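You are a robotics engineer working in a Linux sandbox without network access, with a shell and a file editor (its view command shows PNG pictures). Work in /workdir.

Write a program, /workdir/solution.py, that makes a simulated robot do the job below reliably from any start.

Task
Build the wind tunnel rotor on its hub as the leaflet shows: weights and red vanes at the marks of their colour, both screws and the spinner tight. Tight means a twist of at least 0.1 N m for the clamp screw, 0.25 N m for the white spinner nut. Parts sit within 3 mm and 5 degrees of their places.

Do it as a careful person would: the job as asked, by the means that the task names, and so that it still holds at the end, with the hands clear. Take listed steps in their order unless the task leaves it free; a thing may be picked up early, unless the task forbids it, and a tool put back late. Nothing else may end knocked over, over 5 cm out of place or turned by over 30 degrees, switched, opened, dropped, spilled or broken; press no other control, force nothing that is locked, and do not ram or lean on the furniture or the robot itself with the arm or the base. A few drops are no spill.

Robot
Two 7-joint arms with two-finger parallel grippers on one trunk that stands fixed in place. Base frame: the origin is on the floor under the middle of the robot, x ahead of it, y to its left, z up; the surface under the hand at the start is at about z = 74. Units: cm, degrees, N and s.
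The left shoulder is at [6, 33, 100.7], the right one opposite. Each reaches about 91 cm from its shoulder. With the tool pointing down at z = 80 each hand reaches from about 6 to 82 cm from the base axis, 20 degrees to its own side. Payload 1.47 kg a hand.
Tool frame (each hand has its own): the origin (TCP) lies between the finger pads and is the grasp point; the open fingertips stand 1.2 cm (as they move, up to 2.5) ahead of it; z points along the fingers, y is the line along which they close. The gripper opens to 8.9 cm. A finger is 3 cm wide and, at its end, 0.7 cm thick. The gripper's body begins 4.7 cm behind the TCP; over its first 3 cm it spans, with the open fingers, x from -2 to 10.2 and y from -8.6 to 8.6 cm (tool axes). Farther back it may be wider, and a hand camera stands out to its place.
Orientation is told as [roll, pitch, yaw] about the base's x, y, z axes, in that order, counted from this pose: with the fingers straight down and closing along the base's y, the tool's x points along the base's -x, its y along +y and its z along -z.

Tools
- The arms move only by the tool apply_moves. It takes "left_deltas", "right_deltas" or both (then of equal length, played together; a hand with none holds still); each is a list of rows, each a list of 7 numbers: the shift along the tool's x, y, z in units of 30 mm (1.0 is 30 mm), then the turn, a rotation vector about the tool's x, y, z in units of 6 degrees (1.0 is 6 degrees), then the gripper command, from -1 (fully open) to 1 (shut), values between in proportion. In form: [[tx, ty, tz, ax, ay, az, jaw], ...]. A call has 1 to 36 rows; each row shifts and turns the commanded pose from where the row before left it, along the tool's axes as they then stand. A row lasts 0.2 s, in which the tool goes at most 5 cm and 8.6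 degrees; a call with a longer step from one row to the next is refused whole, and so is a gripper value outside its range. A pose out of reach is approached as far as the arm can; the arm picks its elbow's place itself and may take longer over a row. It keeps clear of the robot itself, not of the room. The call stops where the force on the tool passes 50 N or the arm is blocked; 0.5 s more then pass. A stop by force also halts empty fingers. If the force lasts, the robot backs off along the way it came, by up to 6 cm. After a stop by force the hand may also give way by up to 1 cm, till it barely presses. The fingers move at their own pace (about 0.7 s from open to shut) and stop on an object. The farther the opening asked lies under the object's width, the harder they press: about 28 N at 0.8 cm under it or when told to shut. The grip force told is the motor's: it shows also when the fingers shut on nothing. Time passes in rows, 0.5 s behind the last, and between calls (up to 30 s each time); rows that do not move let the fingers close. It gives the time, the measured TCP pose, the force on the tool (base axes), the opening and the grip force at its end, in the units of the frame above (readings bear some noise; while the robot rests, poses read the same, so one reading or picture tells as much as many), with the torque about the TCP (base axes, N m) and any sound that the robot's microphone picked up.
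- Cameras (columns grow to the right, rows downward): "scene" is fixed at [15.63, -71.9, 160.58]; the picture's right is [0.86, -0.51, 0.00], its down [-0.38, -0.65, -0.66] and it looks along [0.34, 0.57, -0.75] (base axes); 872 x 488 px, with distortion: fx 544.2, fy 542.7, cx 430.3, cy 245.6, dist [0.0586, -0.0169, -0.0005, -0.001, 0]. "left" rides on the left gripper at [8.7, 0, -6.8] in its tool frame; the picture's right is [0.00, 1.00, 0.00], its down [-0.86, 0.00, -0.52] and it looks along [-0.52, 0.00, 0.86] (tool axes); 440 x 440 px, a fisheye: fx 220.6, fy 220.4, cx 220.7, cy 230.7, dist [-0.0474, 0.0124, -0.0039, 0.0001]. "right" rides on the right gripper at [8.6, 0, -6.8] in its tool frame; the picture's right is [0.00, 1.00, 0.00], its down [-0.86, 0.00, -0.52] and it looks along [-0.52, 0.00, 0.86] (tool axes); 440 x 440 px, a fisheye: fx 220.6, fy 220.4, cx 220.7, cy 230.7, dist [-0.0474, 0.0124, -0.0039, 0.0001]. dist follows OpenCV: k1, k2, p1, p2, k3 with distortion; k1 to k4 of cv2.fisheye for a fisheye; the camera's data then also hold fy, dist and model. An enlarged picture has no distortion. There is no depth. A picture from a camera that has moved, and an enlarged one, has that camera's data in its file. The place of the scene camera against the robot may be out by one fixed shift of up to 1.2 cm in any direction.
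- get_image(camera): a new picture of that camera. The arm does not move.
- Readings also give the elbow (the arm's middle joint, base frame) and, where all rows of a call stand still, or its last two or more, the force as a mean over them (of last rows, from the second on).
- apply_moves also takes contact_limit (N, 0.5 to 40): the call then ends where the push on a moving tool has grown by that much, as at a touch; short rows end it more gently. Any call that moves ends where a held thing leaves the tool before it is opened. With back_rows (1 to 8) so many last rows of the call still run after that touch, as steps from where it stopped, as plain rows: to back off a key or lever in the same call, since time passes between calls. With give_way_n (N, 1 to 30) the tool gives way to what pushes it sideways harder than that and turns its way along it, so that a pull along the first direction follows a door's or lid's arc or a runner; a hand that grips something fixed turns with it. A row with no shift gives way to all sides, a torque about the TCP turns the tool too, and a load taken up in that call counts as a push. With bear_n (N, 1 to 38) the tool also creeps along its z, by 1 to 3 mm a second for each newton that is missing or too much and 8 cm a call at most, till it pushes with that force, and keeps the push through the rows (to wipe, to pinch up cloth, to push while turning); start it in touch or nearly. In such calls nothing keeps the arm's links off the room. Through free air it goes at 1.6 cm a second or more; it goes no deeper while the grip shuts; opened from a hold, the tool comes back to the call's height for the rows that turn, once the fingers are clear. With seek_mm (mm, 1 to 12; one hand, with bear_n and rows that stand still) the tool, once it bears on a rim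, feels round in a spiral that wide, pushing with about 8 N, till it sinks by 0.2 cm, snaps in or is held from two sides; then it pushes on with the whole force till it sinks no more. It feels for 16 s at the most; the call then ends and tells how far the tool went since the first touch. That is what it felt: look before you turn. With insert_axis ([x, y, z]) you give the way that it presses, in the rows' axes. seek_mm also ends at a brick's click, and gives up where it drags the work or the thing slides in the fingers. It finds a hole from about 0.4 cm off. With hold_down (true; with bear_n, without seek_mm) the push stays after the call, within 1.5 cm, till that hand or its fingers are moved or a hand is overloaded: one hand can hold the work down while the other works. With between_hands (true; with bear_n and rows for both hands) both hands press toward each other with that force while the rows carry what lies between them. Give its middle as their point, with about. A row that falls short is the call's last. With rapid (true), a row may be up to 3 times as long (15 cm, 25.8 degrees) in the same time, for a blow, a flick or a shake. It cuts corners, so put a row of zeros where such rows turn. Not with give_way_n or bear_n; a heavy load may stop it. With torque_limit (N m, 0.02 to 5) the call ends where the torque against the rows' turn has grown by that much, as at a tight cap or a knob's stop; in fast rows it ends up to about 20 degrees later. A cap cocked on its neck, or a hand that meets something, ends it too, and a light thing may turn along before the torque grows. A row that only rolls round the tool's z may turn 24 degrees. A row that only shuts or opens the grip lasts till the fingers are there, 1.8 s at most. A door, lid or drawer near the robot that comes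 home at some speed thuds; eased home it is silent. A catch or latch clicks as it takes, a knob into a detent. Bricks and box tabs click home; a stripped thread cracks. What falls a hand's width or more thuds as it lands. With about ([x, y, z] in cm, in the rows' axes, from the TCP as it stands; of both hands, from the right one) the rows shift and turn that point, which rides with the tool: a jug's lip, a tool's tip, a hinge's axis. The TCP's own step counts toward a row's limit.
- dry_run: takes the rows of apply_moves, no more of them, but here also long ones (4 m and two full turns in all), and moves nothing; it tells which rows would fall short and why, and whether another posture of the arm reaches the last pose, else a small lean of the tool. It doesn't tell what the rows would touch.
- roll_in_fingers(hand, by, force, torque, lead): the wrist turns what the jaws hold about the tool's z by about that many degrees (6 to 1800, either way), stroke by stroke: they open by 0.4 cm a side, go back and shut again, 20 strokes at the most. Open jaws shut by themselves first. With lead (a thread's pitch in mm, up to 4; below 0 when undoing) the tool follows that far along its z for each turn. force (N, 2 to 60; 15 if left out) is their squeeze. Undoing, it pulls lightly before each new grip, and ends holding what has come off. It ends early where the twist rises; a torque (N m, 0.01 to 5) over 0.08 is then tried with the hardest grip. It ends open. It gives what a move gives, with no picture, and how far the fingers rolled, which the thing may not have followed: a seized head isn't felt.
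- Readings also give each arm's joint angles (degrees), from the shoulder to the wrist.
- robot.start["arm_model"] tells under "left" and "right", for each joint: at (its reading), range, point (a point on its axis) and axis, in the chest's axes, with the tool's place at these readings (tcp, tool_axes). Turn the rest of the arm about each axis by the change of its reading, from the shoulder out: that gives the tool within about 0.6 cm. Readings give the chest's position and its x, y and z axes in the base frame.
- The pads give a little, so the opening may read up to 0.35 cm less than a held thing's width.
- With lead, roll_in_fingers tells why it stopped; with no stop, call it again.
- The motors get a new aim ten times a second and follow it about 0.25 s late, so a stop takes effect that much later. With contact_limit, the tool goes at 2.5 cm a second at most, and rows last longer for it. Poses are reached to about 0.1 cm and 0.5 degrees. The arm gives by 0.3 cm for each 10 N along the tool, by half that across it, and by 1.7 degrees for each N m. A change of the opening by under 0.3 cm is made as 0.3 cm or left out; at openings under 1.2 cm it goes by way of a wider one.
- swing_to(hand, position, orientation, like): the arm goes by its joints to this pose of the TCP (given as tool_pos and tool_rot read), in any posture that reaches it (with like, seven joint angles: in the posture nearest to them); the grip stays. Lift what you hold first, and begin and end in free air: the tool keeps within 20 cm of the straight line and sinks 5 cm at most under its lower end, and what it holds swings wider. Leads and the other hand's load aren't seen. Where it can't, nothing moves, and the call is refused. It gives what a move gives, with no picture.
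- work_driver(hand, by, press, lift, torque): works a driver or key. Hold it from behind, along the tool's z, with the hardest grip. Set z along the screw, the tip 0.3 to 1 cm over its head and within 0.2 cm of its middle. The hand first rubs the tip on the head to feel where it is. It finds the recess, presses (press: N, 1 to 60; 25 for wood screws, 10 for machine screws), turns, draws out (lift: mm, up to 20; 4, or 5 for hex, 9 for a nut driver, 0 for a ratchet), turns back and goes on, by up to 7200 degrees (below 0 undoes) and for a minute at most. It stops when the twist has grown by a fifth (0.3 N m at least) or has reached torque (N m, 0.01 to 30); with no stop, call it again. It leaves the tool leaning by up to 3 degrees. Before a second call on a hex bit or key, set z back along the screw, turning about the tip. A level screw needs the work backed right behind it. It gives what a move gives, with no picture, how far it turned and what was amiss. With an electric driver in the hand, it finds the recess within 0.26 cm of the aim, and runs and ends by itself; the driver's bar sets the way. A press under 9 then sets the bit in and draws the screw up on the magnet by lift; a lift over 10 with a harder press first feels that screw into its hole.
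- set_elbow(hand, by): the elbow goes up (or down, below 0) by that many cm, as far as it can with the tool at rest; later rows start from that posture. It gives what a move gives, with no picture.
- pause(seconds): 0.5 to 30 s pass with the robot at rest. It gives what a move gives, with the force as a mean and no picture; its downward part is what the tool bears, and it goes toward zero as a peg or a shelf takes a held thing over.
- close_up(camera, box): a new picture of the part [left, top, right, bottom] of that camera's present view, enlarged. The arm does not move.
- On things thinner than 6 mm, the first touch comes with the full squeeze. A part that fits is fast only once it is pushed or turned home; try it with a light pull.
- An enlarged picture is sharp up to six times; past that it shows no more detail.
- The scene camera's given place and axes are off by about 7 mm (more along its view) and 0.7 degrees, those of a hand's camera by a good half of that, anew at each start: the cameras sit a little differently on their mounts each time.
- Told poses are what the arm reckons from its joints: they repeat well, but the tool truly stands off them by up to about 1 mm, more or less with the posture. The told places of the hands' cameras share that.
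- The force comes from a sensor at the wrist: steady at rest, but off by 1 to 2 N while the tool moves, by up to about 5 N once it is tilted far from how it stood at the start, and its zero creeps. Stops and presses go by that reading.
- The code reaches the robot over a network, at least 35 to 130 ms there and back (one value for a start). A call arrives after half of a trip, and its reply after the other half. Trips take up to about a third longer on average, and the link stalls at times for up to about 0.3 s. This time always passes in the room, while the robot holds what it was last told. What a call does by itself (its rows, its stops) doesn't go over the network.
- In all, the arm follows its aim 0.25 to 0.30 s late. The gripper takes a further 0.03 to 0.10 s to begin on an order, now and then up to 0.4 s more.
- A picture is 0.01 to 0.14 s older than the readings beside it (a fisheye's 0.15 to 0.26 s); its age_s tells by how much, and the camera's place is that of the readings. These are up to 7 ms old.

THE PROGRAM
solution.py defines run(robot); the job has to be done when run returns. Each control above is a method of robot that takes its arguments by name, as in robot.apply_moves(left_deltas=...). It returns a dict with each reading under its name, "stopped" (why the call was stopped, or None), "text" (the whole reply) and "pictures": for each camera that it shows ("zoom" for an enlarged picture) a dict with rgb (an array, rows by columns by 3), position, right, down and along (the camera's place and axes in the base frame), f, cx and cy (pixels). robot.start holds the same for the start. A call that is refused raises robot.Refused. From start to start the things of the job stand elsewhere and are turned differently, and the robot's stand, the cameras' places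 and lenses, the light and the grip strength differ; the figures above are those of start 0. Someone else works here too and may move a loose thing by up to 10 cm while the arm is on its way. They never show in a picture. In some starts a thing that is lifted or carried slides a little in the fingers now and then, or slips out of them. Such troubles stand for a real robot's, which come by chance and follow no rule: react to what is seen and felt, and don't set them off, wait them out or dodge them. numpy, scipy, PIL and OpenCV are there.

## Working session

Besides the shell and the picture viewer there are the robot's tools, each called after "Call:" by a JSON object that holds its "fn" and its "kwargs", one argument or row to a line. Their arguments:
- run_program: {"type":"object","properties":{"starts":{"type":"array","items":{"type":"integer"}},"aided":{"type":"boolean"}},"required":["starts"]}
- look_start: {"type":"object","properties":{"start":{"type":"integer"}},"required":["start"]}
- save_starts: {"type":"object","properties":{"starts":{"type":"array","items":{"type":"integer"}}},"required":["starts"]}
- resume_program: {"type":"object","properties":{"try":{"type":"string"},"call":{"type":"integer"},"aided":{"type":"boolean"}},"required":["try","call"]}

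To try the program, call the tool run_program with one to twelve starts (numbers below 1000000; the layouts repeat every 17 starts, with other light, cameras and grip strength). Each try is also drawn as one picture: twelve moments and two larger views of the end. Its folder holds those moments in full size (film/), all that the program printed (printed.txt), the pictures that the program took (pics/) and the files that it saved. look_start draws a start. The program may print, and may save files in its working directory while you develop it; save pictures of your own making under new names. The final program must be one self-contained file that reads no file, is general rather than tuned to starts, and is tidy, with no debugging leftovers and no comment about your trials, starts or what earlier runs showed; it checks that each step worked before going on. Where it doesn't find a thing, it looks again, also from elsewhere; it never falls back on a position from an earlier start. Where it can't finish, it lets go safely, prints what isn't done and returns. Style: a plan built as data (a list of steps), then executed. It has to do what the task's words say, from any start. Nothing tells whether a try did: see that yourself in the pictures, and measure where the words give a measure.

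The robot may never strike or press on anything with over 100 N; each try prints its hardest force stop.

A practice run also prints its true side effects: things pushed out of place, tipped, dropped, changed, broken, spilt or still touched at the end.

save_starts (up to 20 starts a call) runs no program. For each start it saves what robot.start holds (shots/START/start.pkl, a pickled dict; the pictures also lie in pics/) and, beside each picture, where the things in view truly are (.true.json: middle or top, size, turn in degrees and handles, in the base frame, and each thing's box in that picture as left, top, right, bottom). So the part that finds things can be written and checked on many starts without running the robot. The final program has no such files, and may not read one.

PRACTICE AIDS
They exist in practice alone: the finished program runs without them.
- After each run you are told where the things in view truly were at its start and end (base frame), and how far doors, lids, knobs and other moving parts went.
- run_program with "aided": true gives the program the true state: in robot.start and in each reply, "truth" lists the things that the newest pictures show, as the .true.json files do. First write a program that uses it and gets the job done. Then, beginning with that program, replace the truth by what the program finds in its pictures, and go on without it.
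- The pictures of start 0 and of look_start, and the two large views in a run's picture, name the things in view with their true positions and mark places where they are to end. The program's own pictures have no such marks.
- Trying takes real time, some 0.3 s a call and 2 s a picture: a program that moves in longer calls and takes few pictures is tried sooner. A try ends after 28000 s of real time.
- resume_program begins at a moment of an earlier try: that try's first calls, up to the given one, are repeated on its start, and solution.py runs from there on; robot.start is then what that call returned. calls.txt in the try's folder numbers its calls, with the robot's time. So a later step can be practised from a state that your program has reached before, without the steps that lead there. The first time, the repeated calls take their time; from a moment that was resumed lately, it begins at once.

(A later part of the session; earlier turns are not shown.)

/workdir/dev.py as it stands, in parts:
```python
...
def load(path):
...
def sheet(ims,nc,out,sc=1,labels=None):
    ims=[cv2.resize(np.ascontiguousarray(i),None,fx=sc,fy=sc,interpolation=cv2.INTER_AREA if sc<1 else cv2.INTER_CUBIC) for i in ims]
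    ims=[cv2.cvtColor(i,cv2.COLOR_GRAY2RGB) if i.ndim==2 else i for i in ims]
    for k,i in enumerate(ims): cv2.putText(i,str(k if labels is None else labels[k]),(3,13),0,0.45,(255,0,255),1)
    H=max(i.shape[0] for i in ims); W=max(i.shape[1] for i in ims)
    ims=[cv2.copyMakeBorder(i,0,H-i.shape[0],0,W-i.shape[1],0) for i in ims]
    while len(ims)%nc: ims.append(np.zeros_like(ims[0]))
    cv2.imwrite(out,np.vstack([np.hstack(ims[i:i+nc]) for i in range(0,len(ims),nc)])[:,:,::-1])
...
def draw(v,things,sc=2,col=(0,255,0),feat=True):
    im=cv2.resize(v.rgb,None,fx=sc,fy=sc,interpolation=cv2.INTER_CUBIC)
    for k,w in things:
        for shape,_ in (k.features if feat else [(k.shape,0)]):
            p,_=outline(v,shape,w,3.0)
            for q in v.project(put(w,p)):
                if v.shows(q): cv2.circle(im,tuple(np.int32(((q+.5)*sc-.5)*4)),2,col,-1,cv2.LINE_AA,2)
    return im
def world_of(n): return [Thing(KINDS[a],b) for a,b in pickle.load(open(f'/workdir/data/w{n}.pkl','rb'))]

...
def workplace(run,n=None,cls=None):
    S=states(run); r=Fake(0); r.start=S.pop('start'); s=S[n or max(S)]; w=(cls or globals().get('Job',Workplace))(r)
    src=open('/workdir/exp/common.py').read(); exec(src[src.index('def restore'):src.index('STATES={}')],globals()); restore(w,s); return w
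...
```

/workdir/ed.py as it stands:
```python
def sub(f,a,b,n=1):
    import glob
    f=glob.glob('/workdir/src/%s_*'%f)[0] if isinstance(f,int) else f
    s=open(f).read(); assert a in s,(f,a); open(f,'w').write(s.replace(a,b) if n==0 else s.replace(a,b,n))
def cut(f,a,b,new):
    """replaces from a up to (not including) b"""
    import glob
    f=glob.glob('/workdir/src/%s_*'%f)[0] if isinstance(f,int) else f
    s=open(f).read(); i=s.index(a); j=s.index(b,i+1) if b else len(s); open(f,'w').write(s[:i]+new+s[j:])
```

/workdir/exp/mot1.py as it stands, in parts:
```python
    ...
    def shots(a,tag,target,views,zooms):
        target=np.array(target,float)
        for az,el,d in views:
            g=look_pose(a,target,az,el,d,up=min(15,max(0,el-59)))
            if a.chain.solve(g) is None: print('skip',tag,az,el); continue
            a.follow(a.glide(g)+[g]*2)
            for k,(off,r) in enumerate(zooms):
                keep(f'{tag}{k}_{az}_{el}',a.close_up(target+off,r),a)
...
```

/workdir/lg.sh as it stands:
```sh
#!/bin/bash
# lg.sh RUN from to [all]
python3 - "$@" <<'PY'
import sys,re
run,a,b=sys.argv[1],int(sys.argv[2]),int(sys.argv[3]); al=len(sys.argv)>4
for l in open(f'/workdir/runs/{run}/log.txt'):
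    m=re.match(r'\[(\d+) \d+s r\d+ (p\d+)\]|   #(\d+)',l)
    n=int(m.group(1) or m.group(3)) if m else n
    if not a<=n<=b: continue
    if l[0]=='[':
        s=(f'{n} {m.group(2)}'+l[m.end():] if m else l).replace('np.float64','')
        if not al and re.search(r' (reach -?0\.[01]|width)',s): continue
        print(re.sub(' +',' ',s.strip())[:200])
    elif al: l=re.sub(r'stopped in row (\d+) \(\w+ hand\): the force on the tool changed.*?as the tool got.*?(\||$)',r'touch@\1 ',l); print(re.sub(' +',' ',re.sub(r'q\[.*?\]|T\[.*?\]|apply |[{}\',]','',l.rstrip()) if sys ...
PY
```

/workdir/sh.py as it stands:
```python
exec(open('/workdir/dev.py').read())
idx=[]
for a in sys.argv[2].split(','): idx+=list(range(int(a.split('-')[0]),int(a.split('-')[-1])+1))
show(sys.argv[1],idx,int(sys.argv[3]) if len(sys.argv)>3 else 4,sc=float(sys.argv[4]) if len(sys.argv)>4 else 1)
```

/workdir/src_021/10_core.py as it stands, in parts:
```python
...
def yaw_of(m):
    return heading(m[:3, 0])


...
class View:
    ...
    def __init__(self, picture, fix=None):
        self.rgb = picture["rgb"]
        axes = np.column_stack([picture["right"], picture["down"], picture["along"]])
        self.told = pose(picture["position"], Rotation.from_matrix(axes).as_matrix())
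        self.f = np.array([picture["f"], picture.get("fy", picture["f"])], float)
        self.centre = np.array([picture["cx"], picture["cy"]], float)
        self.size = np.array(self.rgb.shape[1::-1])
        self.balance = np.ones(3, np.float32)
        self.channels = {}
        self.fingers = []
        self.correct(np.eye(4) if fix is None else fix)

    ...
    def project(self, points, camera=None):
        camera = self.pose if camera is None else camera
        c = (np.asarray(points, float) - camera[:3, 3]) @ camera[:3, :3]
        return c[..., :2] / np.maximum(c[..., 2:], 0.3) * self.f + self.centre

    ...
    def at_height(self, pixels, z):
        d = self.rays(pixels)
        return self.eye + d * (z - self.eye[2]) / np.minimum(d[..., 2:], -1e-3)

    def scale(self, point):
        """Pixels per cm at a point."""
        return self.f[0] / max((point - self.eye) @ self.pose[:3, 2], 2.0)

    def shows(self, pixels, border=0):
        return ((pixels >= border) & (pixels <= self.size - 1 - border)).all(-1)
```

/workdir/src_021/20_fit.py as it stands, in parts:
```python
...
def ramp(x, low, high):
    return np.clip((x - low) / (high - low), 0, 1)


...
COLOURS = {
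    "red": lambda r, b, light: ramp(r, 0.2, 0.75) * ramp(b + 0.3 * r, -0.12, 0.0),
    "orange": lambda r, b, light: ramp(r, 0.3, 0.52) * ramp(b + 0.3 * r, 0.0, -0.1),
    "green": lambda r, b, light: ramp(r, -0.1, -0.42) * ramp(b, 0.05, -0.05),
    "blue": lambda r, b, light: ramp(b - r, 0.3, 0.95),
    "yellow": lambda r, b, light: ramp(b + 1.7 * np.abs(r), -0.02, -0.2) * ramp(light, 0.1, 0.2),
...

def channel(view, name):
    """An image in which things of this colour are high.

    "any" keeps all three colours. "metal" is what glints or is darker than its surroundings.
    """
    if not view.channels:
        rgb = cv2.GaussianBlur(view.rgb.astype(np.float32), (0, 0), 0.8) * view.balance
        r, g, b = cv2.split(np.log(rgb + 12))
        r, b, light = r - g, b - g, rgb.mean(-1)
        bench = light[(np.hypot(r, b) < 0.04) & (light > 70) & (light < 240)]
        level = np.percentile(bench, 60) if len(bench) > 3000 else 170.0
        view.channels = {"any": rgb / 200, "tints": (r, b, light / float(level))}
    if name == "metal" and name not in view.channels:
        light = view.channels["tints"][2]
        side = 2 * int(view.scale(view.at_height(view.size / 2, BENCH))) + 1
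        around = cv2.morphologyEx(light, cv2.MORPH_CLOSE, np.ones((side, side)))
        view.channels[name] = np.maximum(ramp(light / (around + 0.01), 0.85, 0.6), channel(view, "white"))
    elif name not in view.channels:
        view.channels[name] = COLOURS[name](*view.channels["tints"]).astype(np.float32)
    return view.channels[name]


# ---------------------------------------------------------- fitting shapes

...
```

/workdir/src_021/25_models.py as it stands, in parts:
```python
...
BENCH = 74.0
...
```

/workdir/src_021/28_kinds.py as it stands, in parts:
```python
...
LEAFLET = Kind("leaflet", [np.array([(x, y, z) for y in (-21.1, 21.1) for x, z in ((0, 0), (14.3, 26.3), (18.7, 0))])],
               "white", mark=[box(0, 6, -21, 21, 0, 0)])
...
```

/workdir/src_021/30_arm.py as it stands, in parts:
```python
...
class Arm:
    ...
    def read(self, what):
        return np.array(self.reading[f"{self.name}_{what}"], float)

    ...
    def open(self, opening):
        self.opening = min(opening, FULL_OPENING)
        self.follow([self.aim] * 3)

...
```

```bash
cd /workdir && sed -i "s/r'q\\\\\[.\*?\\\\\]|T/r'(left|right) joints allow.*?\\\\]|q\\\\[.*?\\\\]|T/" lg.sh && grep -c "joints allow" lg.sh; for s in 0 8 10 12; do echo == $s; ./lg.sh 021_start$s 0 999 | grep -E "calib|load|insert|pushed|pressed|aim|bit" | cut -d' ' -f3- | tr '\n' ';' | sed 's/load/\nload/g; s/insert [a-z]* *[a-z]*/ins/g' | cut -c1-230; done
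```

```text
1
== 0
calibrated right [54.43 -6.22 80.66] 36.60 0.99 [-0.07 0.01 -0.73] 5;calibrated left [54.38 -6.35 80.58] 36.30 0.97 [ 0.39 0.09 -0.02] 5;
load [0.01 0.09 0.06] 0.00 0.87;ins 1.37 [0.5 0.1 0. ] [0.03 0.03];ins -0.05 [ 0.8 -0.3 0. ] [-0. 0.08];
load [-0.02 -0.02 0.01] 0.00 0.87;ins -0.08 [0.2 0. 0.2] [0.06 0.02];
load [0. 0.09 0.06] 0.00 0.78;ins 1.32 [ 0.5 0.4 -0.1] [0. 0.07];ins -0.06 [0.3 0. 0.2] [-0.03 0.09];
load [-0.01 0.07 0.03] 0.00 0.53;ins 1.34 [ 0.8 -0.1 -0.6] [ 0.04 -0.02];ins -0.01 [ 1.4 -0.9 -0.4] [-0.11 0.07];
load [0.03 0.03 0.05] 0.00 0.95;ins 1.31 [ 1.2 -0.5 -0.4] [0.05 0.01];pushed 1.26;ins 1.28 [ 0.7 0. -0.6] [ 0.11 -0.03];pushed 0.46;pressed -0.02;
load [-0.02 -0.02 -0. ] 0.00 1.00;ins 1.26 [0.5 0. 0.2] [0.09 0.02];pushed -0.06;
load [0.03 0.09 0. ] 0.00 0.85;ins 1.49 [ 1. -0.3 -1.1] [0.05 0.05];ins 0.02 [ 1.2 -1. -0.6] [-0.02 0.04];
load [0.02 0.09 0.1 ] 0.00 0.86;ins 1.50 [ 0.7 -0.7 -1.2] [ 0.05 -0.01];ins 0.01 [ 3.1 -2.2 -1.2] [-0.06 0.04];
load [0.03 0.07 0.07] 0.00 0.91;ins 1.55 [ 0.8 -0.5 -0.9] [ 0.05 -0.03];ins 0.08 [ 0.5 -2.3 -0.4] [0.05 0.1 ];
load [-0.01 -0.01 0.02] 0.00 0.91;ins -0.05 [ 0.3 -0.3 0.1] [0. 0.05];
load [-0.02 -0.01 -0.01] 0.00 0.92;ins -0.06 [-0.1 -0.2 0.8] [0.03 0.05];
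load [ 0. -0. 0.02] 0.00 0.91;ins -0.04 [ 0. -0.1 0.1] [0.05 0.03];
load [ 0.03 -0.02 -0.01] 0.00 0.90;ins 1.49 [0.2 0. 0.1] [0.07 0.01];ins -0.03 [0.3 0.1 0.5] [0.01 0.01];
load [ 0.01 -0.01 -0.03] 0.00 0.94;ins 1.48 [ 0.1 0.4 -0.6] [0.02 0. ];ins 0.00 [ 2.5 -0.4 -0.2] [-0.06 0.06];
load [ 0.04 0.05 -0.04] 0.08 0.82;ins 0.12 [ 0.4 -0.6 -3.4] [-0.02 0.03];
load [-0.01 -0.01 0.03] 0.00 1.00;ins-0.01 [-0.2 0.2 0.8] [0.02 0.03];
load [-0.03 -0.04 -0.01] 0.00 0.95;ins-0.01 [0.7 0.5 0.6] [0.05 0.03];
load [-0.14 0.02 0.07] 0.00 0.73;bit -0.04;aim [0.04 0.15] [-0.02 -0. ] 0.87;
load [-0.07 -0.17 0.14] 0.00 0.76;
load2 [ 0.02 -0.18 0.06] 0.24 0.60 1;bit -0.08;aim [-0.17 -0.01] [ 0. -0.05] 0.61;
load [-0.08 -0.15 0.21] 0.00 0.84;
load2 [ 0.3 -0.15 0.19] 1.69 0.86 0;ins-0.06 [ 0. 0. -4.1] [-0.08 -0.04];
load [-0.01 0.07 0.01] 0.00 1.00;ins -0.02 [ 0.5 0. -1.1] [ 0.07 -0.01];
load [0.01 0.06 0.05] 0.00 1.00;ins -0.04 [ 0.2 0.8 -0.8] [-0.01 0.03];
load [-0.05 -0.01 0.08] 0.00 0.88;ins-0.11 [0.4 0.2 0.4] [0. 0.01];
== 8
calibrated right [ 52.52 -27.17 80.68] 9.80 0.99 [-0.59 -0.01 -0.06] 5;calibrated left [ 52.43 -27.1 80.64] 9.50 0.99 [-0.01 -0.5 -0.15] 5;
load [-0.01 -0.05 -0.08] 0.00 0.95;ins -0.01 [-0.2 -0.4 0.1] [0. 0.04];
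load [-0.01 -0.03 -0.04] 0.00 0.85;ins -0.02 [-0.1 -0.6 0.1] [0.07 0.04];
load [-0.04 -0.06 0.05] 0.00 0.74;ins 1.39 [-0.3 -1. -0.4] [0.06 0.04];ins -0.00 [-0.1 -0.7 0.1] [-0.04 0.05];
load [-0.04 -0.03 -0.03] 0.00 0.62;ins 1.32 [-0.6 -0.1 -0.8] [0. 0.];ins -0.02 [-0.6 -0.2 -0.4] [-0.1 -0.08];
load [ 0. 0.02 -0.06] 0.00 0.98;ins 1.26 [ 0.1 -0.2 -0.2] [ 0.04 -0.07];pushed 1.15;ins 1.14 [-0.3 -0.9 -0.9] [ 0.14 -0.02];pushed 1.05;ins 1.14 [-0.5 -1.5 -0.4] [0.1 0.1];pushed 0.95;pressed -0.12;
load [-0.08 0.02 -0.09] 0.00 1.00;ins 1.25 [ 0.2 0.1 -0.9] [0.04 0.02];pushed 0.91;pressed -0.09;
load [-0.01 -0.05 -0.06] 0.00 0.71;ins 1.64 [-0.6 0.1 -0.4] [0.03 0.02];ins 0.14 [-0.3 -0.1 0. ] [0.01 0.02];
load [ 0.01 -0.07 -0.06] 0.00 0.74;ins 0.03 [ 0.2 -1.3 0. ] [-0.02 -0.06];
load [-0.02 -0.06 -0.04] 0.00 0.82;ins 1.46 [-0.6 -0.2 -0.4] [-0.04 0.05];ins -0.00 [ 2.4 -1.8 -0.6] [-0.1 0.1];
== 10
calibrated right [ 50.06 -12.17 80.64] 17.50 0.99 [0.18 0.5 0.14] 5;calibrated left [ 50.11 -12.08 80.65] 17.50 0.99 [ 0.02 0.03 -0.22] 5;
load [ 0.03 0.02 -0.02] 0.00 0.96;ins -0.03 [ 0.2 -0.3 0.2] [0.05 0.04];
load [ 0.08 -0. 0.07] 0.00 0.92;ins 1.41 [0.1 0.3 0.8] [ 0.01 -0. ];ins -0.00 [0.1 0. 0.7] [0.07 0.08];
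load [-0.02 -0.02 -0.03] 0.00 0.69;ins -0.05 [0.9 0.1 1.2] [ 0.02 -0.02];
load [-0.03 -0.04 -0.04] 0.00 0.75;ins 1.33 [-0.5 0.8 0.5] [-0. 0.07];ins -0.01 [-0.4 -0.4 1. ] [-0.11 0.15];
load [0.06 0.02 0. ] 0.00 1.00;ins 1.29 [ 0.8 0.2 -0.1] [0.03 0.03];pushed 0.46;pressed -0.05;
load [-0.04 0.02 -0.08] 0.00 0.91;ins 1.30 [ 0.6 -0.4 0.7] [-0.02 -0.03];pushed 0.21;pressed -0.08;
load [-0.03 0.02 -0.01] 0.00 0.90;ins 0.04 [0.9 0.2 0.8] [ 0.04 -0. ];
load [ 0.05 0.01 -0.07] 0.00 0.84;ins 1.49 [ 0. -0.4 0. ] [0.04 0.05];ins 0.00 [-0.1 -0.1 1.5] [-0.04 0.04];
load [-0.05 -0. -0.1 ] 0.00 0.91;ins 1.46 [-0.1 0.4 0.9] [-0.04 0.03];ins 0.03 [0.4 0.1 0.7] [-0.14 0.04];
load [0.02 0.02 0.03] 0.00 0.86;ins -0.01 [0.7 0.3 0.6] [-0.01 0.08];
load [ 0.01 0.03 -0.03] 0.00 0.88;ins 1.58 [-0.4 0.7 0.4] [0.04 0.04];ins 0.01 [ 0.4 -0.1 0.2] [0. 0.1];
load [ 0.01 0.02 -0.04] 0.00 0.89;ins -0.02 [0.5 0.4 0.6] [-0.05 -0.02];
load [ 0.02 0.02 -0. ] 0.00 0.85;ins 0.01 [ 0.3 0.2 -0.5] [-0. -0.01];
load [-0.05 -0. -0.07] 0.00 0.93;ins 0.06 [-0.5 1. 0.6] [-0.02 0.06];
load [ 0.04 -0. 0.11] 0.44 0.77;ins 2.07 [-0.5 1. -2.5] [-0.02 0.01];ins 0.10 [ 0.3 0.3 -2.8] [-0.01 0.03];
load [-0. 0.01 0.01] 0.00 1.00;ins-0.03 [0.5 0.3 0. ] [-0.01 0.02];
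load [-0.06 0. -0.05] 0.00 1.00;ins0.01 [-0.8 0.2 1.3] [ 0. -0.05];
load [-0.1 0.01 0.12] 0.00 0.74;bit -0.04;aim [0.26 0.13] [0.01 0. ] 1.00;
load [ 0.14 -0.23 0.03] 0.00 0.67;
load2 [-0.13 -0.23 -0.02] 1.28 0.63 1;bit -0.03;aim [-0.18 -0.01] [ 0.01 -0.08] 0.52;
load [-0.03 -0.16 0.06] 0.00 0.73;ins-0.07 [ 0.3 0.2 -2.2] [0.07 0.13];
load [-0.05 -0.02 0.04] 0.00 0.97;ins 0.04 [-1.6 0.9 1.3] [0.02 0. ];
load [ 0.07 -0.01 -0. ] 0.00 0.95;ins -0.00 [-1.3 1.4 1.2] [-0. -0.02];
== 12
calibrated right [ 52.03 -27.85 80.57] 10.70 0.99 [-0.1 -0. 0.29] 5;calibrated left [ 52.07 -27.95 80.51] 10.30 0.99 [-0.15 -0.39 -0.21] 5;
load [ 0. -0.01 0.01] 0.00 0.93;ins 0.00 [-0.4 -0.1 0.4] [0.09 0.04];
load [-0.01 0.01 0.06] 0.00 0.83;ins 1.36 [-0.4 -0.1 0.4] [0.05 0.05];ins -0.02 [-0.2 0. 1.1] [-0.03 0.06];
load [0.04 0.09 0.12] 0.00 0.70;ins 0.08 [-0.2 -0.3 0.3] [ 0.09 -0.04];
load [ 0.02 -0.07 0.08] 0.00 0.79;ins -0.04 [ 0.1 -0.1 0.5] [ 0.05 -0. ];
load [-0.03 -0.01 0.05] 0.00 1.00;ins 1.31 [0.1 0.3 0. ] [ 0.02 -0.03];pushed -0.07;
load [ 0.05 -0. 0.03] 0.00 1.00;ins 1.30 [ 0.2 -0.1 0.2] [0. 0.03];pushed 1.10;ins 1.15 [-0.8 -0.2 0.4] [ 0.08 -0.01];pushed 0.38;pressed 0.03;
load [-0.08 0.05 0.08] 0.00 0.39;
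load2 [-0.02 -0.04 0.15] 3.55 0.65 1;ins 0.06 [0.9 0.2 0.3] [ 0.03 -0. ];
load [ 0. -0.02 0.01] 0.00 0.21;
load2 [-0.04 -0.01 0.73] 1.95 0.79 1;ins 0.04 [1.1 0. 0.8] [ 0.05 -0.01];
load [ 0.05 -0.02 0.03] 0.00 0.90;ins 0.06 [-0.5 0. 0.2] [0. 0.05];
load [ 0.02 -0.03 -0.01] 0.00 0.82;ins 1.52 [-0.4 0.5 0.4] [0.04 0.02];ins 0.01 [ 0. 0.4 -0.1] [-0.01 0.04];
load [ 0. -0.04 0.03] 0.00 0.83;ins 1.54 [-0.3 0.3 0. ] [-0. -0.02];ins 0.01 [-0.2 0. 0.1] [-0. 0.04];
load [ 0.04 -0.03 0.04] 0.00 0.88;ins 0.00 [0. 0.2 0. ] [-0.02 -0.02];
load [0.01 0.02 0. ] 0.00 0.89;ins -0.12 [-0.4 0.1 0.5] [ 0.03 -0.02];
load [ 0.05 -0.02 0.01] 0.00 0.56;ins 1.94 [-0.6 0.2 0.4] [0.05 0.09];ins 0.25 [-0.3 0.4 0.1] [-0.25 0.06];pushed 0.24;
load [ 0.01 -0.01 -0.11] 0.35 0.91;ins 0.16 [ 0.2 0.1 -2.1] [ 0.04 -0.06];
load [-0. 0. 0.03] 0.00 1.00;ins0.05 [0.1 0. 0.5] [ 0.01 -0.05];
load [-0.05 0. -0.02] 0.00 0.96;ins-0.00 [-0.1 -0.1 0.5] [-0.01 0. ];
load [-0.05 0. 0.11] 0.00 0.81;bit 0.02;aim [-0.16 0.02] [-0.02 -0.02] 0.97;
load [-0.07 -0.18 0.01] 0.00 0.41;
load2 [-0.02 -0.18 0.47] 0.14 0.65 1;bit -0.02;aim [-0.12 0.15] [-0.05 0.02] 0.87;
load [-0.15 -0.02 0. ] 0.00 0.75;ins-0.08 [ 0. 0. -1.9] [-0.02 -0.03];
load [0.05 0.01 0.01] 0.00 0.98;ins -0.01 [-0.2 0.3 0.6] [0.04 0.03];
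load [-0.04 -0.01 0.12] 0.00 0.99;ins 0.83 [-0.6 -0.1 -1.6] [0.03 0.04];ins -0.03 [-0.6 0.7 -1.1] [0.02 0.01];
load [0.01 0. 0.12] 0.00 0.86;ins-0.11 [ 0.5 -0.1 0.7] [ 0.03 -0.03];
```

```bash
cd /workdir && ./lg.sh 021_start8 470 510 a | cut -c1-200; python3 sh.py 021_start8 110-119 5 0.7
```

```text
 #470 r 5 contact_limit: 4.0 p[56.4 -21.52 83.46] r[1.7 0.0 -124.9] F[2.4 -1.8 -0.6] w1.82 g27.9 touch@3 touch@3
470 p110 insert black vane -0.00 [ 2.4 -1.8 -0.6] [-0.1 0.1]
 #471 r 3 p[56.22 -21.34 83.49] r[1.5 0.1 -124.4] F[-0.4 -0.2 -0.3] w2.41 g0.2 
 #472 r 5 p[56.07 -21.26 90.92] r[1.5 0.1 -124.4] F[-0.5 -0.2 0.0] w2.41 g0.1 
 #473 r 17 p[56.46 -21.59 87.04] r[0.1 -0.1 -35.0] F[-0.4 -0.3 -0.2] w0.0 g22.6 
 #474 r 13 contact_limit: 4.0 p[56.49 -21.59 84.43] r[0.1 -0.1 -35.0] F[-0.5 -0.4 0.2] w0.0 g22.2 touch@13 touch@13
474 p110 height black vane -0.10
 #475 r 5 p[56.39 -21.57 91.92] r[0.2 -0.1 -35.0] F[-0.7 -0.4 -0.4] w0.0 g22.4 
475 p110 STEP fit black vane 2
 #476 r 36 p[45.19 -10.46 89.38] r[-0.1 -0.2 119.9] F[-0.3 -0.4 0.0] w8.88 g0.1 
 #477 r 4 p[45.22 -10.45 81.67] r[0.0 -0.1 119.9] F[-0.4 -0.4 -0.2] w8.88 g0.1 
 #478 r 1 p[45.22 -10.46 81.69] r[-0.1 -0.1 119.9] F[-0.3 -0.3 -0.3] w8.88 g0.0 
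 #480 r 8 p[41.38 -3.89 82.16] r[0.0 15.1 120.0] F[-0.3 -0.9 -0.2] w8.88 g0.1 
 #481 r 1 p[41.39 -3.89 82.17] r[0.0 15.1 120.0] F[-0.3 -1.1 -0.1] w8.88 g0.0 
 #483 r 33 p[45.87 -9.93 81.82] r[0.1 -0.1 -60.0] F[-0.3 -0.6 -0.3] w8.88 g0.1 
 #484 r 1 p[45.87 -9.93 81.82] r[0.1 -0.1 -60.0] F[-0.3 -0.6 -0.3] w8.88 g0.1 
485 p113 examined screw [ 45.53 -10.18 74.46] [0.04 0.05 0. ] 75.00 0.91
485 p113 route screw [ 45.58 -10.13 74.46] [('left', 0.58, 0.7)]
 #486 r 24 p[33.01 -44.98 114.05] r[0.0 -0.1 160.0] F[-0.2 -0.2 -0.2] w8.88 g0.0 
 #487 l 29 p[46.95 -9.31 84.11] r[-0.1 -0.2 29.6] F[0.4 -0.7 -0.6] w1.58 g0.0 
488 p114 sight screw [-0.21 0.18] 0.01 0.81
 #489 l 16 contact_limit: 4.0 p[46.81 -9.15 76.75] r[-0.1 -0.2 29.6] F[0.4 -0.7 -0.5] w1.58 g0.1 
489 p114 reach 0.01 [-0. -0.02 -0.01]
490 p115 sight screw [ 0.15 -0.1 ] 1.34 0.99
 #491 l 3 p[46.92 -9.13 76.93] r[0.0 0.3 29.7] F[1.4 -0.1 2.1] w0.0 g22.9 
491 p115 width 0.00 0.58
491 p115 TROUBLE fit black vane 2 the fingers closed to 0.0 cm, which is not the screw's width
 #492 l 5 p[46.81 -9.09 84.32] r[0.1 0.3 29.7] F[0.6 -0.2 -0.4] w0.0 g22.2 
492 p115 STEP fit black vane 2
 #493 l 29 p[32.72 44.9 113.94] r[0.0 0.4 -160.0] F[0.4 -0.6 -0.3] w0.0 g22.7 
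 #494 r 22 p[44.98 -10.18 81.69] r[0.1 0.1 120.4] F[-0.1 -0.2 -0.1] w8.88 g0.2 
 #495 r 1 p[44.98 -10.19 81.69] r[0.1 0.1 120.4] F[-0.3 -0.2 -0.1] w8.88 g0.0 
 #497 r 8 p[41.14 -3.73 82.19] r[-0.3 14.9 120.2] F[-0.6 -0.9 0.0] w8.88 g0.1 
 #498 r 1 p[41.14 -3.73 82.19] r[-0.3 14.9 120.2] F[-0.4 -0.9 0.0] w8.88 g0.0 
 #500 r 32 p[45.79 -9.69 81.79] r[-0.1 -0.2 -59.5] F[-0.2 -0.4 0.0] w8.88 g0.1 
 #501 r 1 p[45.79 -9.69 81.79] r[-0.1 -0.2 -59.5] F[-0.2 -0.4 -0.2] w8.88 g0.1 
502 p118 examined screw [45.36 -9.95 74.46] [ 0.23 -0.4 0. ] 75.00 0.91
502 p118 route screw [ 45.6 -10.35 74.46] [('left', 0.58, (0.7))]
 #503 r 26 p[33.02 -45.05 114.02] r[0.0 0.0 160.1] F[-0.4 -0.5 -0.1] w8.88 g0.0 
 #504 swing r 0 p[33.0 -44.99 113.96] r[0.1 0.0 159.9] F[-0.1 -0.5 -0.5] w8.88 g0.0 
 #505 l 29 p[46.99 -9.32 84.26] r[0.0 -0.3 -143.0] F[0.5 -0.9 -0.7] w1.58 g0.0 
506 p119 sight screw [-0.11 -0.03] 0.72 0.91
 #507 l 17 contact_limit: 4.0 p[46.86 -9.42 76.77] r[0.0 -0.3 -143.5] F[0.5 -0.6 -0.6] w1.58 g0.0 
507 p119 reach 0.03 [ 0.02 0.05 -0.03]
508 p120 sight screw [-0.08 -0.01] 0.40 0.97
 #509 l 3 p[46.84 -9.42 76.91] r[0.0 0.1 -143.5] F[0.0 1.0 3.7] w0.0 g22.9 
509 p120 width 0.00 0.58
509 p120 TROUBLE fit black vane 2 the fingers closed to 0.0 cm, which is not the screw's width
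 #510 l 5 p[46.78 -9.42 84.25] r[0.0 0.1 -143.4] F[0.6 -0.5 -0.5] w0.0 g22.7 
510 p120 STEP fit black vane 2
```

View /workdir/v/a.png

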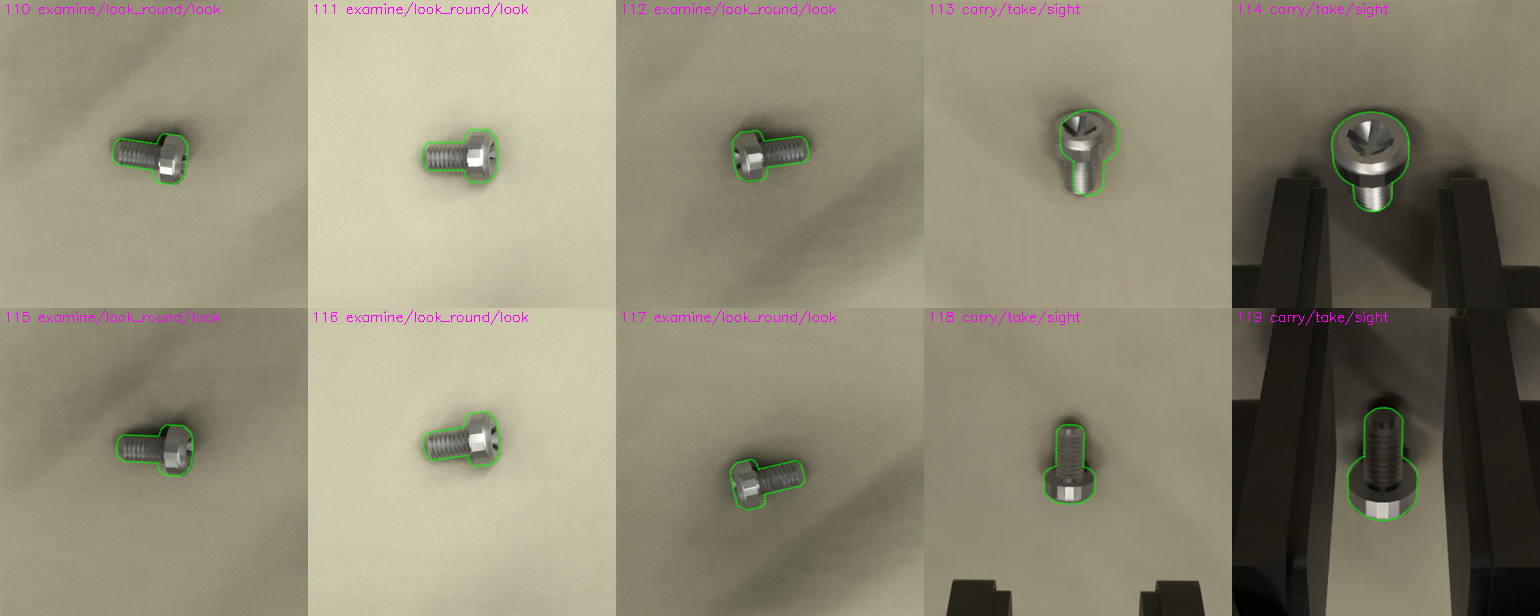

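```bash
cd /workdir && ./lg.sh 021_start10 0 999 | grep -i -E "spinner" | cut -c1-200; ./lg.sh 021_start10 660 682 a | cut -c1-200; python3 sh.py 021_start10 140-147 4 0.7
```

```text
376 p80 route spinner [36.6 -9.73 76.8 ] [('right', 5.35, 2.6)]
379 p81 sight spinner [-0.06 -0.02] 3.14 0.87
381 p82 sight spinner [-0.02 0.03] 4.09 0.74
654 p140 STEP start the spinner on its thread
665 p143 examined spinner [ 75.92 -16.96 79.54] [-0.6 -0.17 -2.74] 0.00 0.87
665 p143 route spinner [ 75.33 -17.13 76.8 ] [('right', 5.35, 0.4)]
667 p144 sight spinner [-0. 0.04] 0.02 0.94
668 p144 TROUBLE start the spinner on its thread the fingers met something on their way to the spinner
669 p144 STEP start the spinner on its thread
678 p147 examined spinner [ 75.33 -17.09 76.8 ] [-0. -0.05 0. ] 0.00 0.90
678 p147 route spinner [ 75.32 -17.14 76.8 ] [('right', 5.35, 3.4)]
680 p148 sight spinner [0.02 0.01] 0.95 0.95
681 p148 TROUBLE start the spinner on its thread the fingers met something on their way to the spinner
682 p148 STEP start the spinner on its thread
692 p151 examined spinner [ 75.35 -17.13 76.8 ] [-0.01 0.01 0. ] 0.00 0.90
692 p151 route spinner [ 75.33 -17.12 76.8 ] [('right', 5.35, 6.4)]
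694 p152 sight spinner [0.01 0.01] 1.50 0.95
[ ('TROUBLE', 'start the spinner on its thread', Trouble('the fingers met something on their way to the spinner'))
 #660 r 9 p[69.92 -12.85 92.47] r[-0.1 15.3 147.9] F[0.4 0.4 0.0] w8.86 g0.0 
 #661 r 1 p[69.93 -12.84 92.47] r[-0.1 15.2 147.8] F[0.5 0.5 0.1] w8.86 g0.0 
 #663 r 21 p[72.75 -15.15 92.24] r[14.5 -4.1 -107.6] F[0.3 0.3 0.0] w8.86 g0.0 
 #664 r 1 p[72.75 -15.16 92.25] r[14.5 -4.1 -107.6] F[0.4 0.4 0.0] w8.86 g0.1 
665 p143 examined spinner [ 75.92 -16.96 79.54] [-0.6 -0.17 -2.74] 0.00 0.87
665 p143 route spinner [ 75.33 -17.13 76.8 ] [('right', 5.35, 0.4)]
 #666 r 30 p[75.3 -17.07 84.03] r[0.0 -0.2 63.4] F[0.5 0.3 0.0] w6.75 g0.2 
667 p144 sight spinner [-0. 0.04] 0.02 0.94
 #668 r 17 contact_limit: 4.0 p[75.34 -17.11 78.51] r[0.1 -0.2 63.4] F[0.1 0.4 -0.5] w6.75 g0.1 touch@14 touch@14
668 p144 reach 1.98 [ 0.01 -0.02 -1.98]
668 p144 TROUBLE start the spinner on its thread the fingers met something on their way to the spinner
 #669 r 5 p[75.29 -17.13 86.04] r[0.0 -0.2 63.4] F[0.5 0.2 -0.2] w6.75 g0.1 
669 p144 STEP start the spinner on its thread
 #670 r 8 p[75.53 -20.28 88.4] r[0.0 0.3 87.8] F[0.5 0.3 -0.1] w8.86 g0.1 
 #671 r 1 p[75.53 -20.27 88.38] r[0.0 0.3 87.7] F[0.5 0.3 -0.1] w8.86 g0.0 
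 #673 r 14 p[69.28 -12.93 89.78] r[-0.2 14.9 147.8] F[0.5 0.3 -0.1] w8.86 g0.1 
 #674 r 1 p[69.28 -12.93 89.78] r[-0.2 14.9 147.8] F[0.5 0.5 0.1] w8.86 g0.1 
 #676 r 24 p[74.3 -14.06 88.33] r[-0.2 0.2 -76.9] F[0.7 0.3 0.1] w8.86 g0.1 
 #677 r 1 p[74.3 -14.05 88.34] r[-0.2 0.2 -76.9] F[0.7 0.4 0.2] w8.86 g0.1 
678 p147 examined spinner [ 75.33 -17.09 76.8 ] [-0. -0.05 0. ] 0.00 0.90
678 p147 route spinner [ 75.32 -17.14 76.8 ] [('right', 5.35, 3.4)]
 #679 r 10 p[75.35 -17.07 84.06] r[-0.3 -0.1 -39.6] F[0.4 0.1 0.1] w6.75 g0.1 
680 p148 sight spinner [0.02 0.01] 0.95 0.95
 #681 r 17 contact_limit: 4.0 p[75.45 -17.06 77.01] r[-0.3 0.0 -38.5] F[0.2 0.2 0.0] w6.75 g0.1 touch@17 touch@17
681 p148 reach 0.48 [-0.04 0.12 -0.48]
681 p148 TROUBLE start the spinner on its thread the fingers met something on their way to the spinner
 #682 r 5 p[75.44 -17.05 84.53] r[-0.2 0.0 -38.5] F[0.3 -0.2 0.0] w6.75 g0.0 
682 p148 STEP start the spinner on its thread
```

View /workdir/v/a.png

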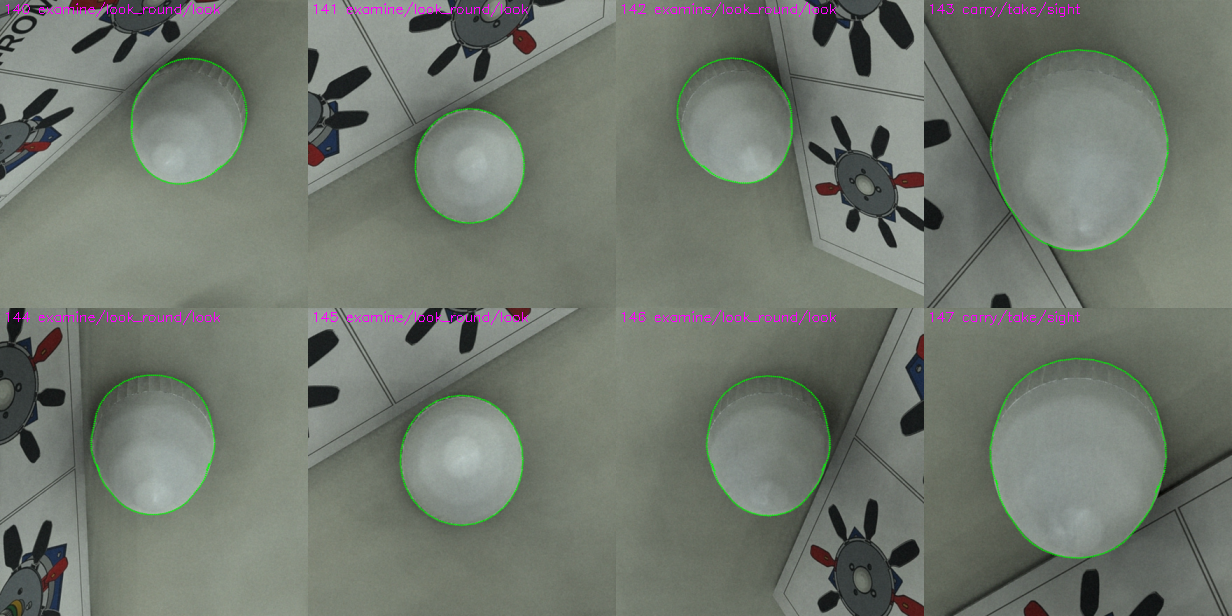

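```bash
cd /workdir && cat > t14.py <<'EOF'
exec(open('dev.py').read())
for s in (0,1,8,10,12):
    run=f'021_start{s}'; w=workplace(run)
    for t in w.things+world_of(s):
        if t.kind is LEAFLET: print(s,t.where[:3,3],round(yaw_of(t.where)),round(t.quality,2))
run='021_start10'; w=workplace(run); vs=load(f'runs/{run}/shots.pkl')
L=[t for t in w.things if t.kind is LEAFLET]
idx=[i for i,v in enumerate(vs[:42]) if v.shows(v.project(np.array([80,0,74.])),20)]
print(idx)
sheet([draw(vs[i],[(t.kind,t.where) for t in L],1) for i in idx],4,'v/a.png',.7,idx)
EOF
python3 t14.py; ./lg.sh 021_start10 0 130 | cut -c1-300; ./lg.sh 021_start10 374 392 a | cut -c1-160
```

```text
0 [77.288  1.618 74.   ] 11 0.52
0 [77.258  1.725 74.   ] 11 1.0
1 [84.247 -5.58  74.   ] 19 0.76
1 [84.26  -5.658 74.   ] 19 1.0
8 [ 77.806 -31.701  74.   ] -27 0.35
8 [ 78.044 -30.903  74.   ] -26 1.0
10 [ 60.214 -83.205  74.   ] -95 0.88
10 [76.618 -5.188 74.   ] -8 1.0
12 [ 77.044 -36.419  74.   ] -11 0.74
12 [ 77.175 -36.752  74.   ] -10 1.0
[1, 2, 12, 25, 30]
28 p7 hub 0.02
43 p12 calibrated right [ 50.06 -12.17 80.64] 17.50 0.99 [0.18 0.5 0.14] 5
60 p17 calibrated left [ 50.11 -12.08 80.65] 17.50 0.99 [ 0.02 0.03 -0.22] 5
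 #374 l 28 p[48.16 -5.61 86.97] r[0.0 0.1 17.5] F[0.0 0.1 0.5] w0.0 g23.0 
 #375 l 13 contact_limit: 4.0 p[48.19 -5.56 84.4] r[0.0 0.1 17.6] F[-0.2 0.4 1.3] w0.0 g22.4 touch@12 touch@12
375 p80 height black vane -0.10
 #376 l 6 p[48.1 -5.54 91.95] r[-0.1 0.0 17.5] F[-0.4 0.0 0.8] w0.0 g22.8 
376 p80 STEP fit black vane 3
376 p80 route spinner [36.6 -9.73 76.8 ] [('right', 5.35, 2.6)]
 #377 l 29 p[32.97 44.95 114.02] r[0.0 0.0 -160.1] F[0.0 0.3 0.6] w0.0 g22.3 
 #378 r 23 p[36.64 -9.68 84.04] r[-0.1 0.2 121.3] F[0.2 -0.1 0.3] w6.72 g0.0 
379 p81 sight spinner [-0.06 -0.02] 3.14 0.87
 #380 r 17 contact_limit: 4.0 p[36.44 -9.73 76.51] r[-0.2 -0.2 118.2] F[0.2 -0.3 0.2] w6.72 g0.1 
380 p81 reach -0.02 [-0.07 0.07 0.02]
381 p82 sight spinner [-0.02 0.03] 4.09 0.74
 #382 r 3 p[36.52 -9.74 76.5] r[0.1 -0.2 118.2] F[0.2 -0.4 0.4] w5.35 g28.1 
382 p82 width 5.35 5.35
 #383 r 5 contact_limit: 25 p[36.52 -9.81 78.04] r[0.0 -0.2 118.2] F[0.2 -0.1 -0.5] w5.35 g27.8 
 #384 r 36 p[73.4 -17.69 90.54] r[0.0 -0.1 -45.1] F[0.4 -0.4 0.1] w5.35 g27.8 
 #385 r 5 p[75.93 -17.04 79.43] r[0.0 0.0 -45.1] F[-0.3 -0.2 0.4] w5.35 g28.1 
 #386 r 14 contact_limit: 4.0 p[75.97 -17.01 79.25] r[-0.1 0.1 -45.1] F[0.4 -0.2 -0.6] w5.35 g27.9 touch@4 touch@4
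 #387 r 3 p[75.97 -17.01 79.27] r[-0.1 0.1 -45.1] F[0.3 -0.1 0.2] w5.95 g0.0 
 #388 r 5 p[75.8 -17.09 86.77] r[0.1 0.0 -45.1] F[0.2 -0.2 -0.3] w5.95 g0.0 
388 p82 route black vane [ 41.48 -38.31 76.55] [('right', 1.8, (3.6))]
 #389 r 36 p[42.07 -34.06 87.09] r[0.2 0.0 84.8] F[0.5 -0.1 -0.1] w2.69 g0.1 
 #390 r 1 p[42.08 -34.06 87.09] r[0.2 0.0 84.8] F[0.5 -0.1 -0.2] w2.69 g0.1 
391 p83 sight black vane [-0.09 0.01] 0.31 0.81
 #392 r 17 contact_limit: 4.0 p[41.75 -34.04 79.4] r[0.2 0.0 84.8] F[0.4 -0.1 0.3] w2.69 g0.1 
392 p83 reach -0.04 [0.03 0.04 0.04]
```

View /workdir/v/a.png

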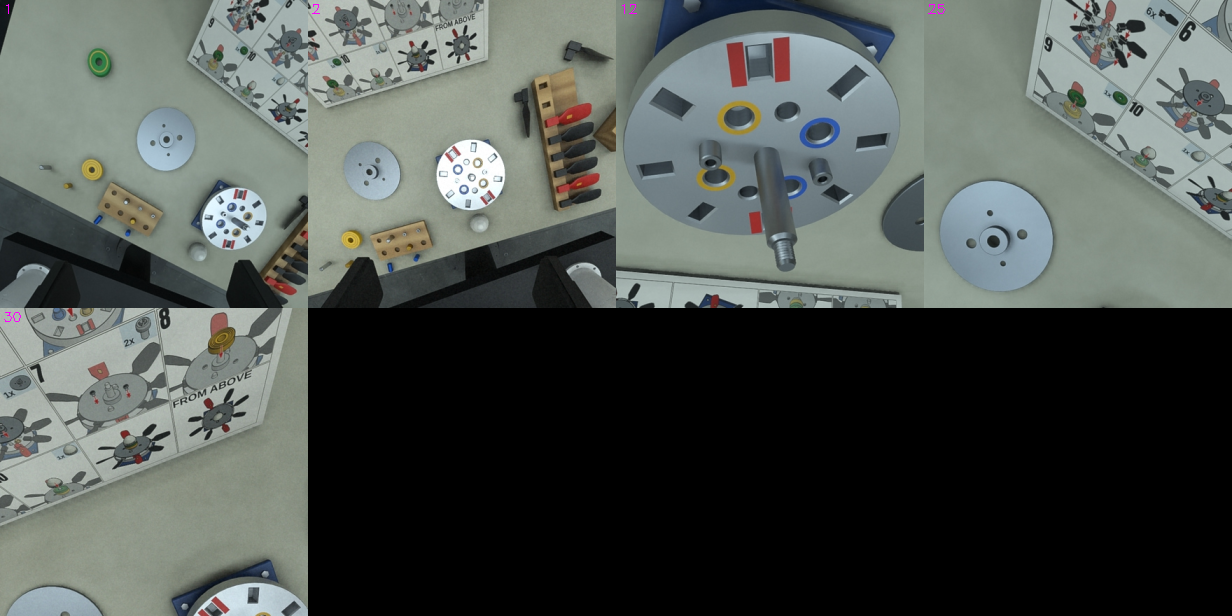

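```bash
cd /workdir && dmesg 2>/dev/null | grep -i -E "oom|killed" | tail -3; cat t7.sh; cat t7.py; ls data | head -60 | tr '\n' ' '; ls exp; cat runs/021_start2/pics/0*_zoom.json 2>/dev/null | head -c 600; ls runs/021_start2/pics | head -12
```

```text
export OMP_NUM_THREADS=1 OPENBLAS_NUM_THREADS=1; (python3 t7.py a 0 1 2 3 4 5 6 7 8 > v/o1 &  python3 t7.py b 9 10 11 12 13 14 15 16 > v/o2; wait); paste -d' ' v/o1 v/o2
python3 -c "
exec(open('dev.py').read())
c=sum([pickle.load(open(f'v/crops{n}.pkl','rb')) for n in range(17)],[]); sheet([x[1] for x in c],12,'v/a.png',1,[x[0] for x in c])"
exec(open('dev.py').read())
names={'blue bal':BLUE_WEIGHT,'brass':BRASS_WEIGHT,'dowel':DOWEL,'red':RED_VANE,'black':BLACK_VANE,'disc':CLAMP,'yellow':YELLOW}
R={}
for n in map(int,sys.argv[2:]):
    vs=survey_of(n); t0=time.time()
    H=vs[-1].extra['hub']
    S=Survey(vs,(15,-95),(105,75)).find_bench(); S.cover(placed(H,HUB.shape)); known=[Thing(HUB,H)]
    tried=[]
    for _,top in S.matches(DRIVER,shift(z=BENCH)@IN_STAND,1,.05):
        for spin in range(0,180,30):
            g=top@turn(z=spin)@inv(IN_STAND); tried.append(Thing(STAND_KIND,*fit(best_views(vs,put(g,(0,0,12))),STAND_KIND.features,g,(1,1,0,0,0,15),.8,1.2)))
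    if tried:
        st=max(tried,key=lambda t:t.quality); known+=[st,Thing(DRIVER,st.where@IN_STAND)]; S.cover(known[1].pieces+known[2].pieces)
    R.setdefault('stand',[]).append('%d:%d'%(n,100*st.quality if tried else -1))
    crops=[]
    for k,m in STOCK:
        g=spot(S,k,m,known); known+=g
        rest=[[t for t in f(S,k,known) if is_new(t,known)] for f in (in_holders,on_the_bench)] if m>1 else []
        if k in (DOWEL,CLAMP_SCREW):
            for t in [t for t in g if tilt_of(t.where)>5]+[t for t in sorted(rest[1],key=lambda t:-t.quality)[:1] if t.quality>.35]:
                v=best_views(vs,t.middle)[0]; r=int(4*v.scale(t.middle)); crops.append(('%d %s %d%s'%(n,k.name[0],100*t.quality,'*'*(t in g)),cv2.resize(cv2.getRectSubPix(v.rgb,(2*r,2*r),tuple(v.project(t.middle))),(110,110),interpolation=cv2.INTER_CUBIC)))
        rest=[[t.quality for t in r] for r in rest]
        tr=[t['centre'] for t in truth_of(n) for a,b in names.items() if b is k and a in t['name']]
        def s(t):
            e=min(norm((t.middle-c)[:2]) for c in tr) if tr else 0
            return '%d'%(100*t.quality)+('L' if tilt_of(t.where)>5 else '')+('!(%.0f,%.0f e%.1f)'%(*t.middle[:2],e) if e>.6 else '')
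        R.setdefault(k.name,[]).append('%d:'%n+','.join(s(t) for t in (g if m<3 else g[-2:]))+('' if len(g)==m else ' MISSING')+''.join('/%d'%(100*max(r)) for r in rest if r and max(r)>.15))
    pickle.dump(crops,open(f'v/crops{n}.pkl','wb'))
    pickle.dump([(t.kind.name,t.where) for t in known],open(f'data/w{n}.pkl','wb'))
for k,v in list(R.items())[7:]: print(k if sys.argv[1]=='a' else '',' '.join(v))
b0.pkl b1.pkl b10.pkl b11.pkl b12.pkl b13.pkl b14.pkl b15.pkl b16.pkl b2.pkl b3.pkl b4.pkl b5.pkl b6.pkl b7.pkl b8.pkl b9.pkl s0.pkl s1.pkl s10.pkl s11.pkl s12.pkl s13.pkl s14.pkl s15.pkl s16.pkl s2.pkl s3.pkl s4.pkl s5.pkl s6.pkl s7.pkl s8.pkl s9.pkl w0.pkl w1.pkl w10.pkl w11.pkl w12.pkl w13.pkl w14.pkl w15.pkl w16.pkl w2.pkl w3.pkl w4.pkl w5.pkl w6.pkl w7.pkl w8.pkl w9.pkl common.py
full.py
geo1.py
mot1.py
phys1.py
phys2.py
phys3.py
proto.txt
stock.py
surv1.py
{"position": [53.18, 39.63, 129.97], "right": [0.1427, -0.9898, 0.0022], "down": [-0.9508, -0.1364, 0.2782], "along": [-0.2751, -0.0418, -0.9606], "f": 278.3, "cx": 218.9, "cy": 319.0, "age_s": 0.221}{"position": [53.33, 12.81, 130.0], "right": [0.4116, -0.9114, -0.0006], "down": [-0.8748, -0.3953, 0.28], "along": [-0.2554, -0.1148, -0.96], "f": 277.0, "cx": 219.0, "cy": 320.3, "age_s": 0.227}{"position": [53.28, -10.85, 130.01], "right": [-0.377, -0.9262, 0.004], "down": [-0.89, 0.3634, 0.2753], "along": [-0.2565, 0.1003, -0.9614], "f": 276.5, "cx": 220.3, "cy": 318.5, "age_s": 0.212}{"positi000_left.json
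000_left.png
000_right.json
000_right.png
000_scene.json
000_scene.png
011_zoom.json
011_zoom.png
015_zoom.json
015_zoom.png
021_zoom.json
021_zoom.png
```

```bash
cd /workdir && cat > e1.py <<'EOF'
from ed import *
sub(10,"        self.channels = {}\n","")
cut(20,"def channel(view, name):","# ---------------------------------------------------------- fitting shapes",'''@functools.lru_cache(maxsize=3)
def tints(view):
    """A view's balanced picture, with the redness, blueness and lightness of each pixel."""
    rgb = cv2.GaussianBlur(view.rgb.astype(np.float32), (0, 0), 0.8) * view.balance
    r, g, b = cv2.split(cv2.log(rgb + 12))
    r, b, light = r - g, b - g, sum(cv2.split(rgb)) / 3
    bench = light[(r * r + b * b < 0.04 ** 2) & (light > 70) & (light < 240)]
    level = np.percentile(bench[::7], 60) if len(bench) > 3000 else 170.0
    return rgb, r, b, light / float(level)


@functools.lru_cache(maxsize=48)
def channel(view, name):
    """An image in which things of this colour are high.

    "any" keeps all three colours. "metal" is what glints or is darker than its surroundings.
    "print" is where thin dark lines lie close together on a light ground.
    """
    rgb, r, b, light = tints(view)

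    def closed(image, cm, operation=cv2.MORPH_CLOSE):
        side = 2 * max(2, int(cm / 2 * view.scale(view.at_height(view.size / 2, BENCH)))) + 1
        return cv2.morphologyEx(image, operation, np.ones((side, side)))
    if name == "any":
        return rgb / 200
    if name == "metal":
        return np.maximum(ramp(light / (closed(light, 2) + 0.01), 0.85, 0.6), COLOURS["white"](r, b, light))
    if name == "print":
        ground = closed(light, 0.5)
        lines = ramp(light / (ground + 0.01), 0.94, 0.88) * ramp(ground, 0.45, 0.6) * ramp(np.hypot(r, b), 0.16, 0.1)
        return closed(closed(lines, 5), 5, cv2.MORPH_OPEN)
    return COLOURS[name](r, b, light).astype(np.float32)


''')
EOF
python3 e1.py; cat > t15.py <<'EOF'
exec(open('dev.py').read())
ims=[]
for run,idx in (('021_start10',(1,2,3,25,30)),('021_start8',(2,3,4,25,30)),('021_start0',(1,2,3,25,30))):
    vs=load(f'runs/{run}/shots.pkl')
    ims+=[vs[i].rgb for i in idx]+[np.uint8(255*channel(vs[i],'print')) for i in idx]
sheet(ims,10,'v/a.png',.42)
EOF
python3 t15.py
```

```text
(no output)
```

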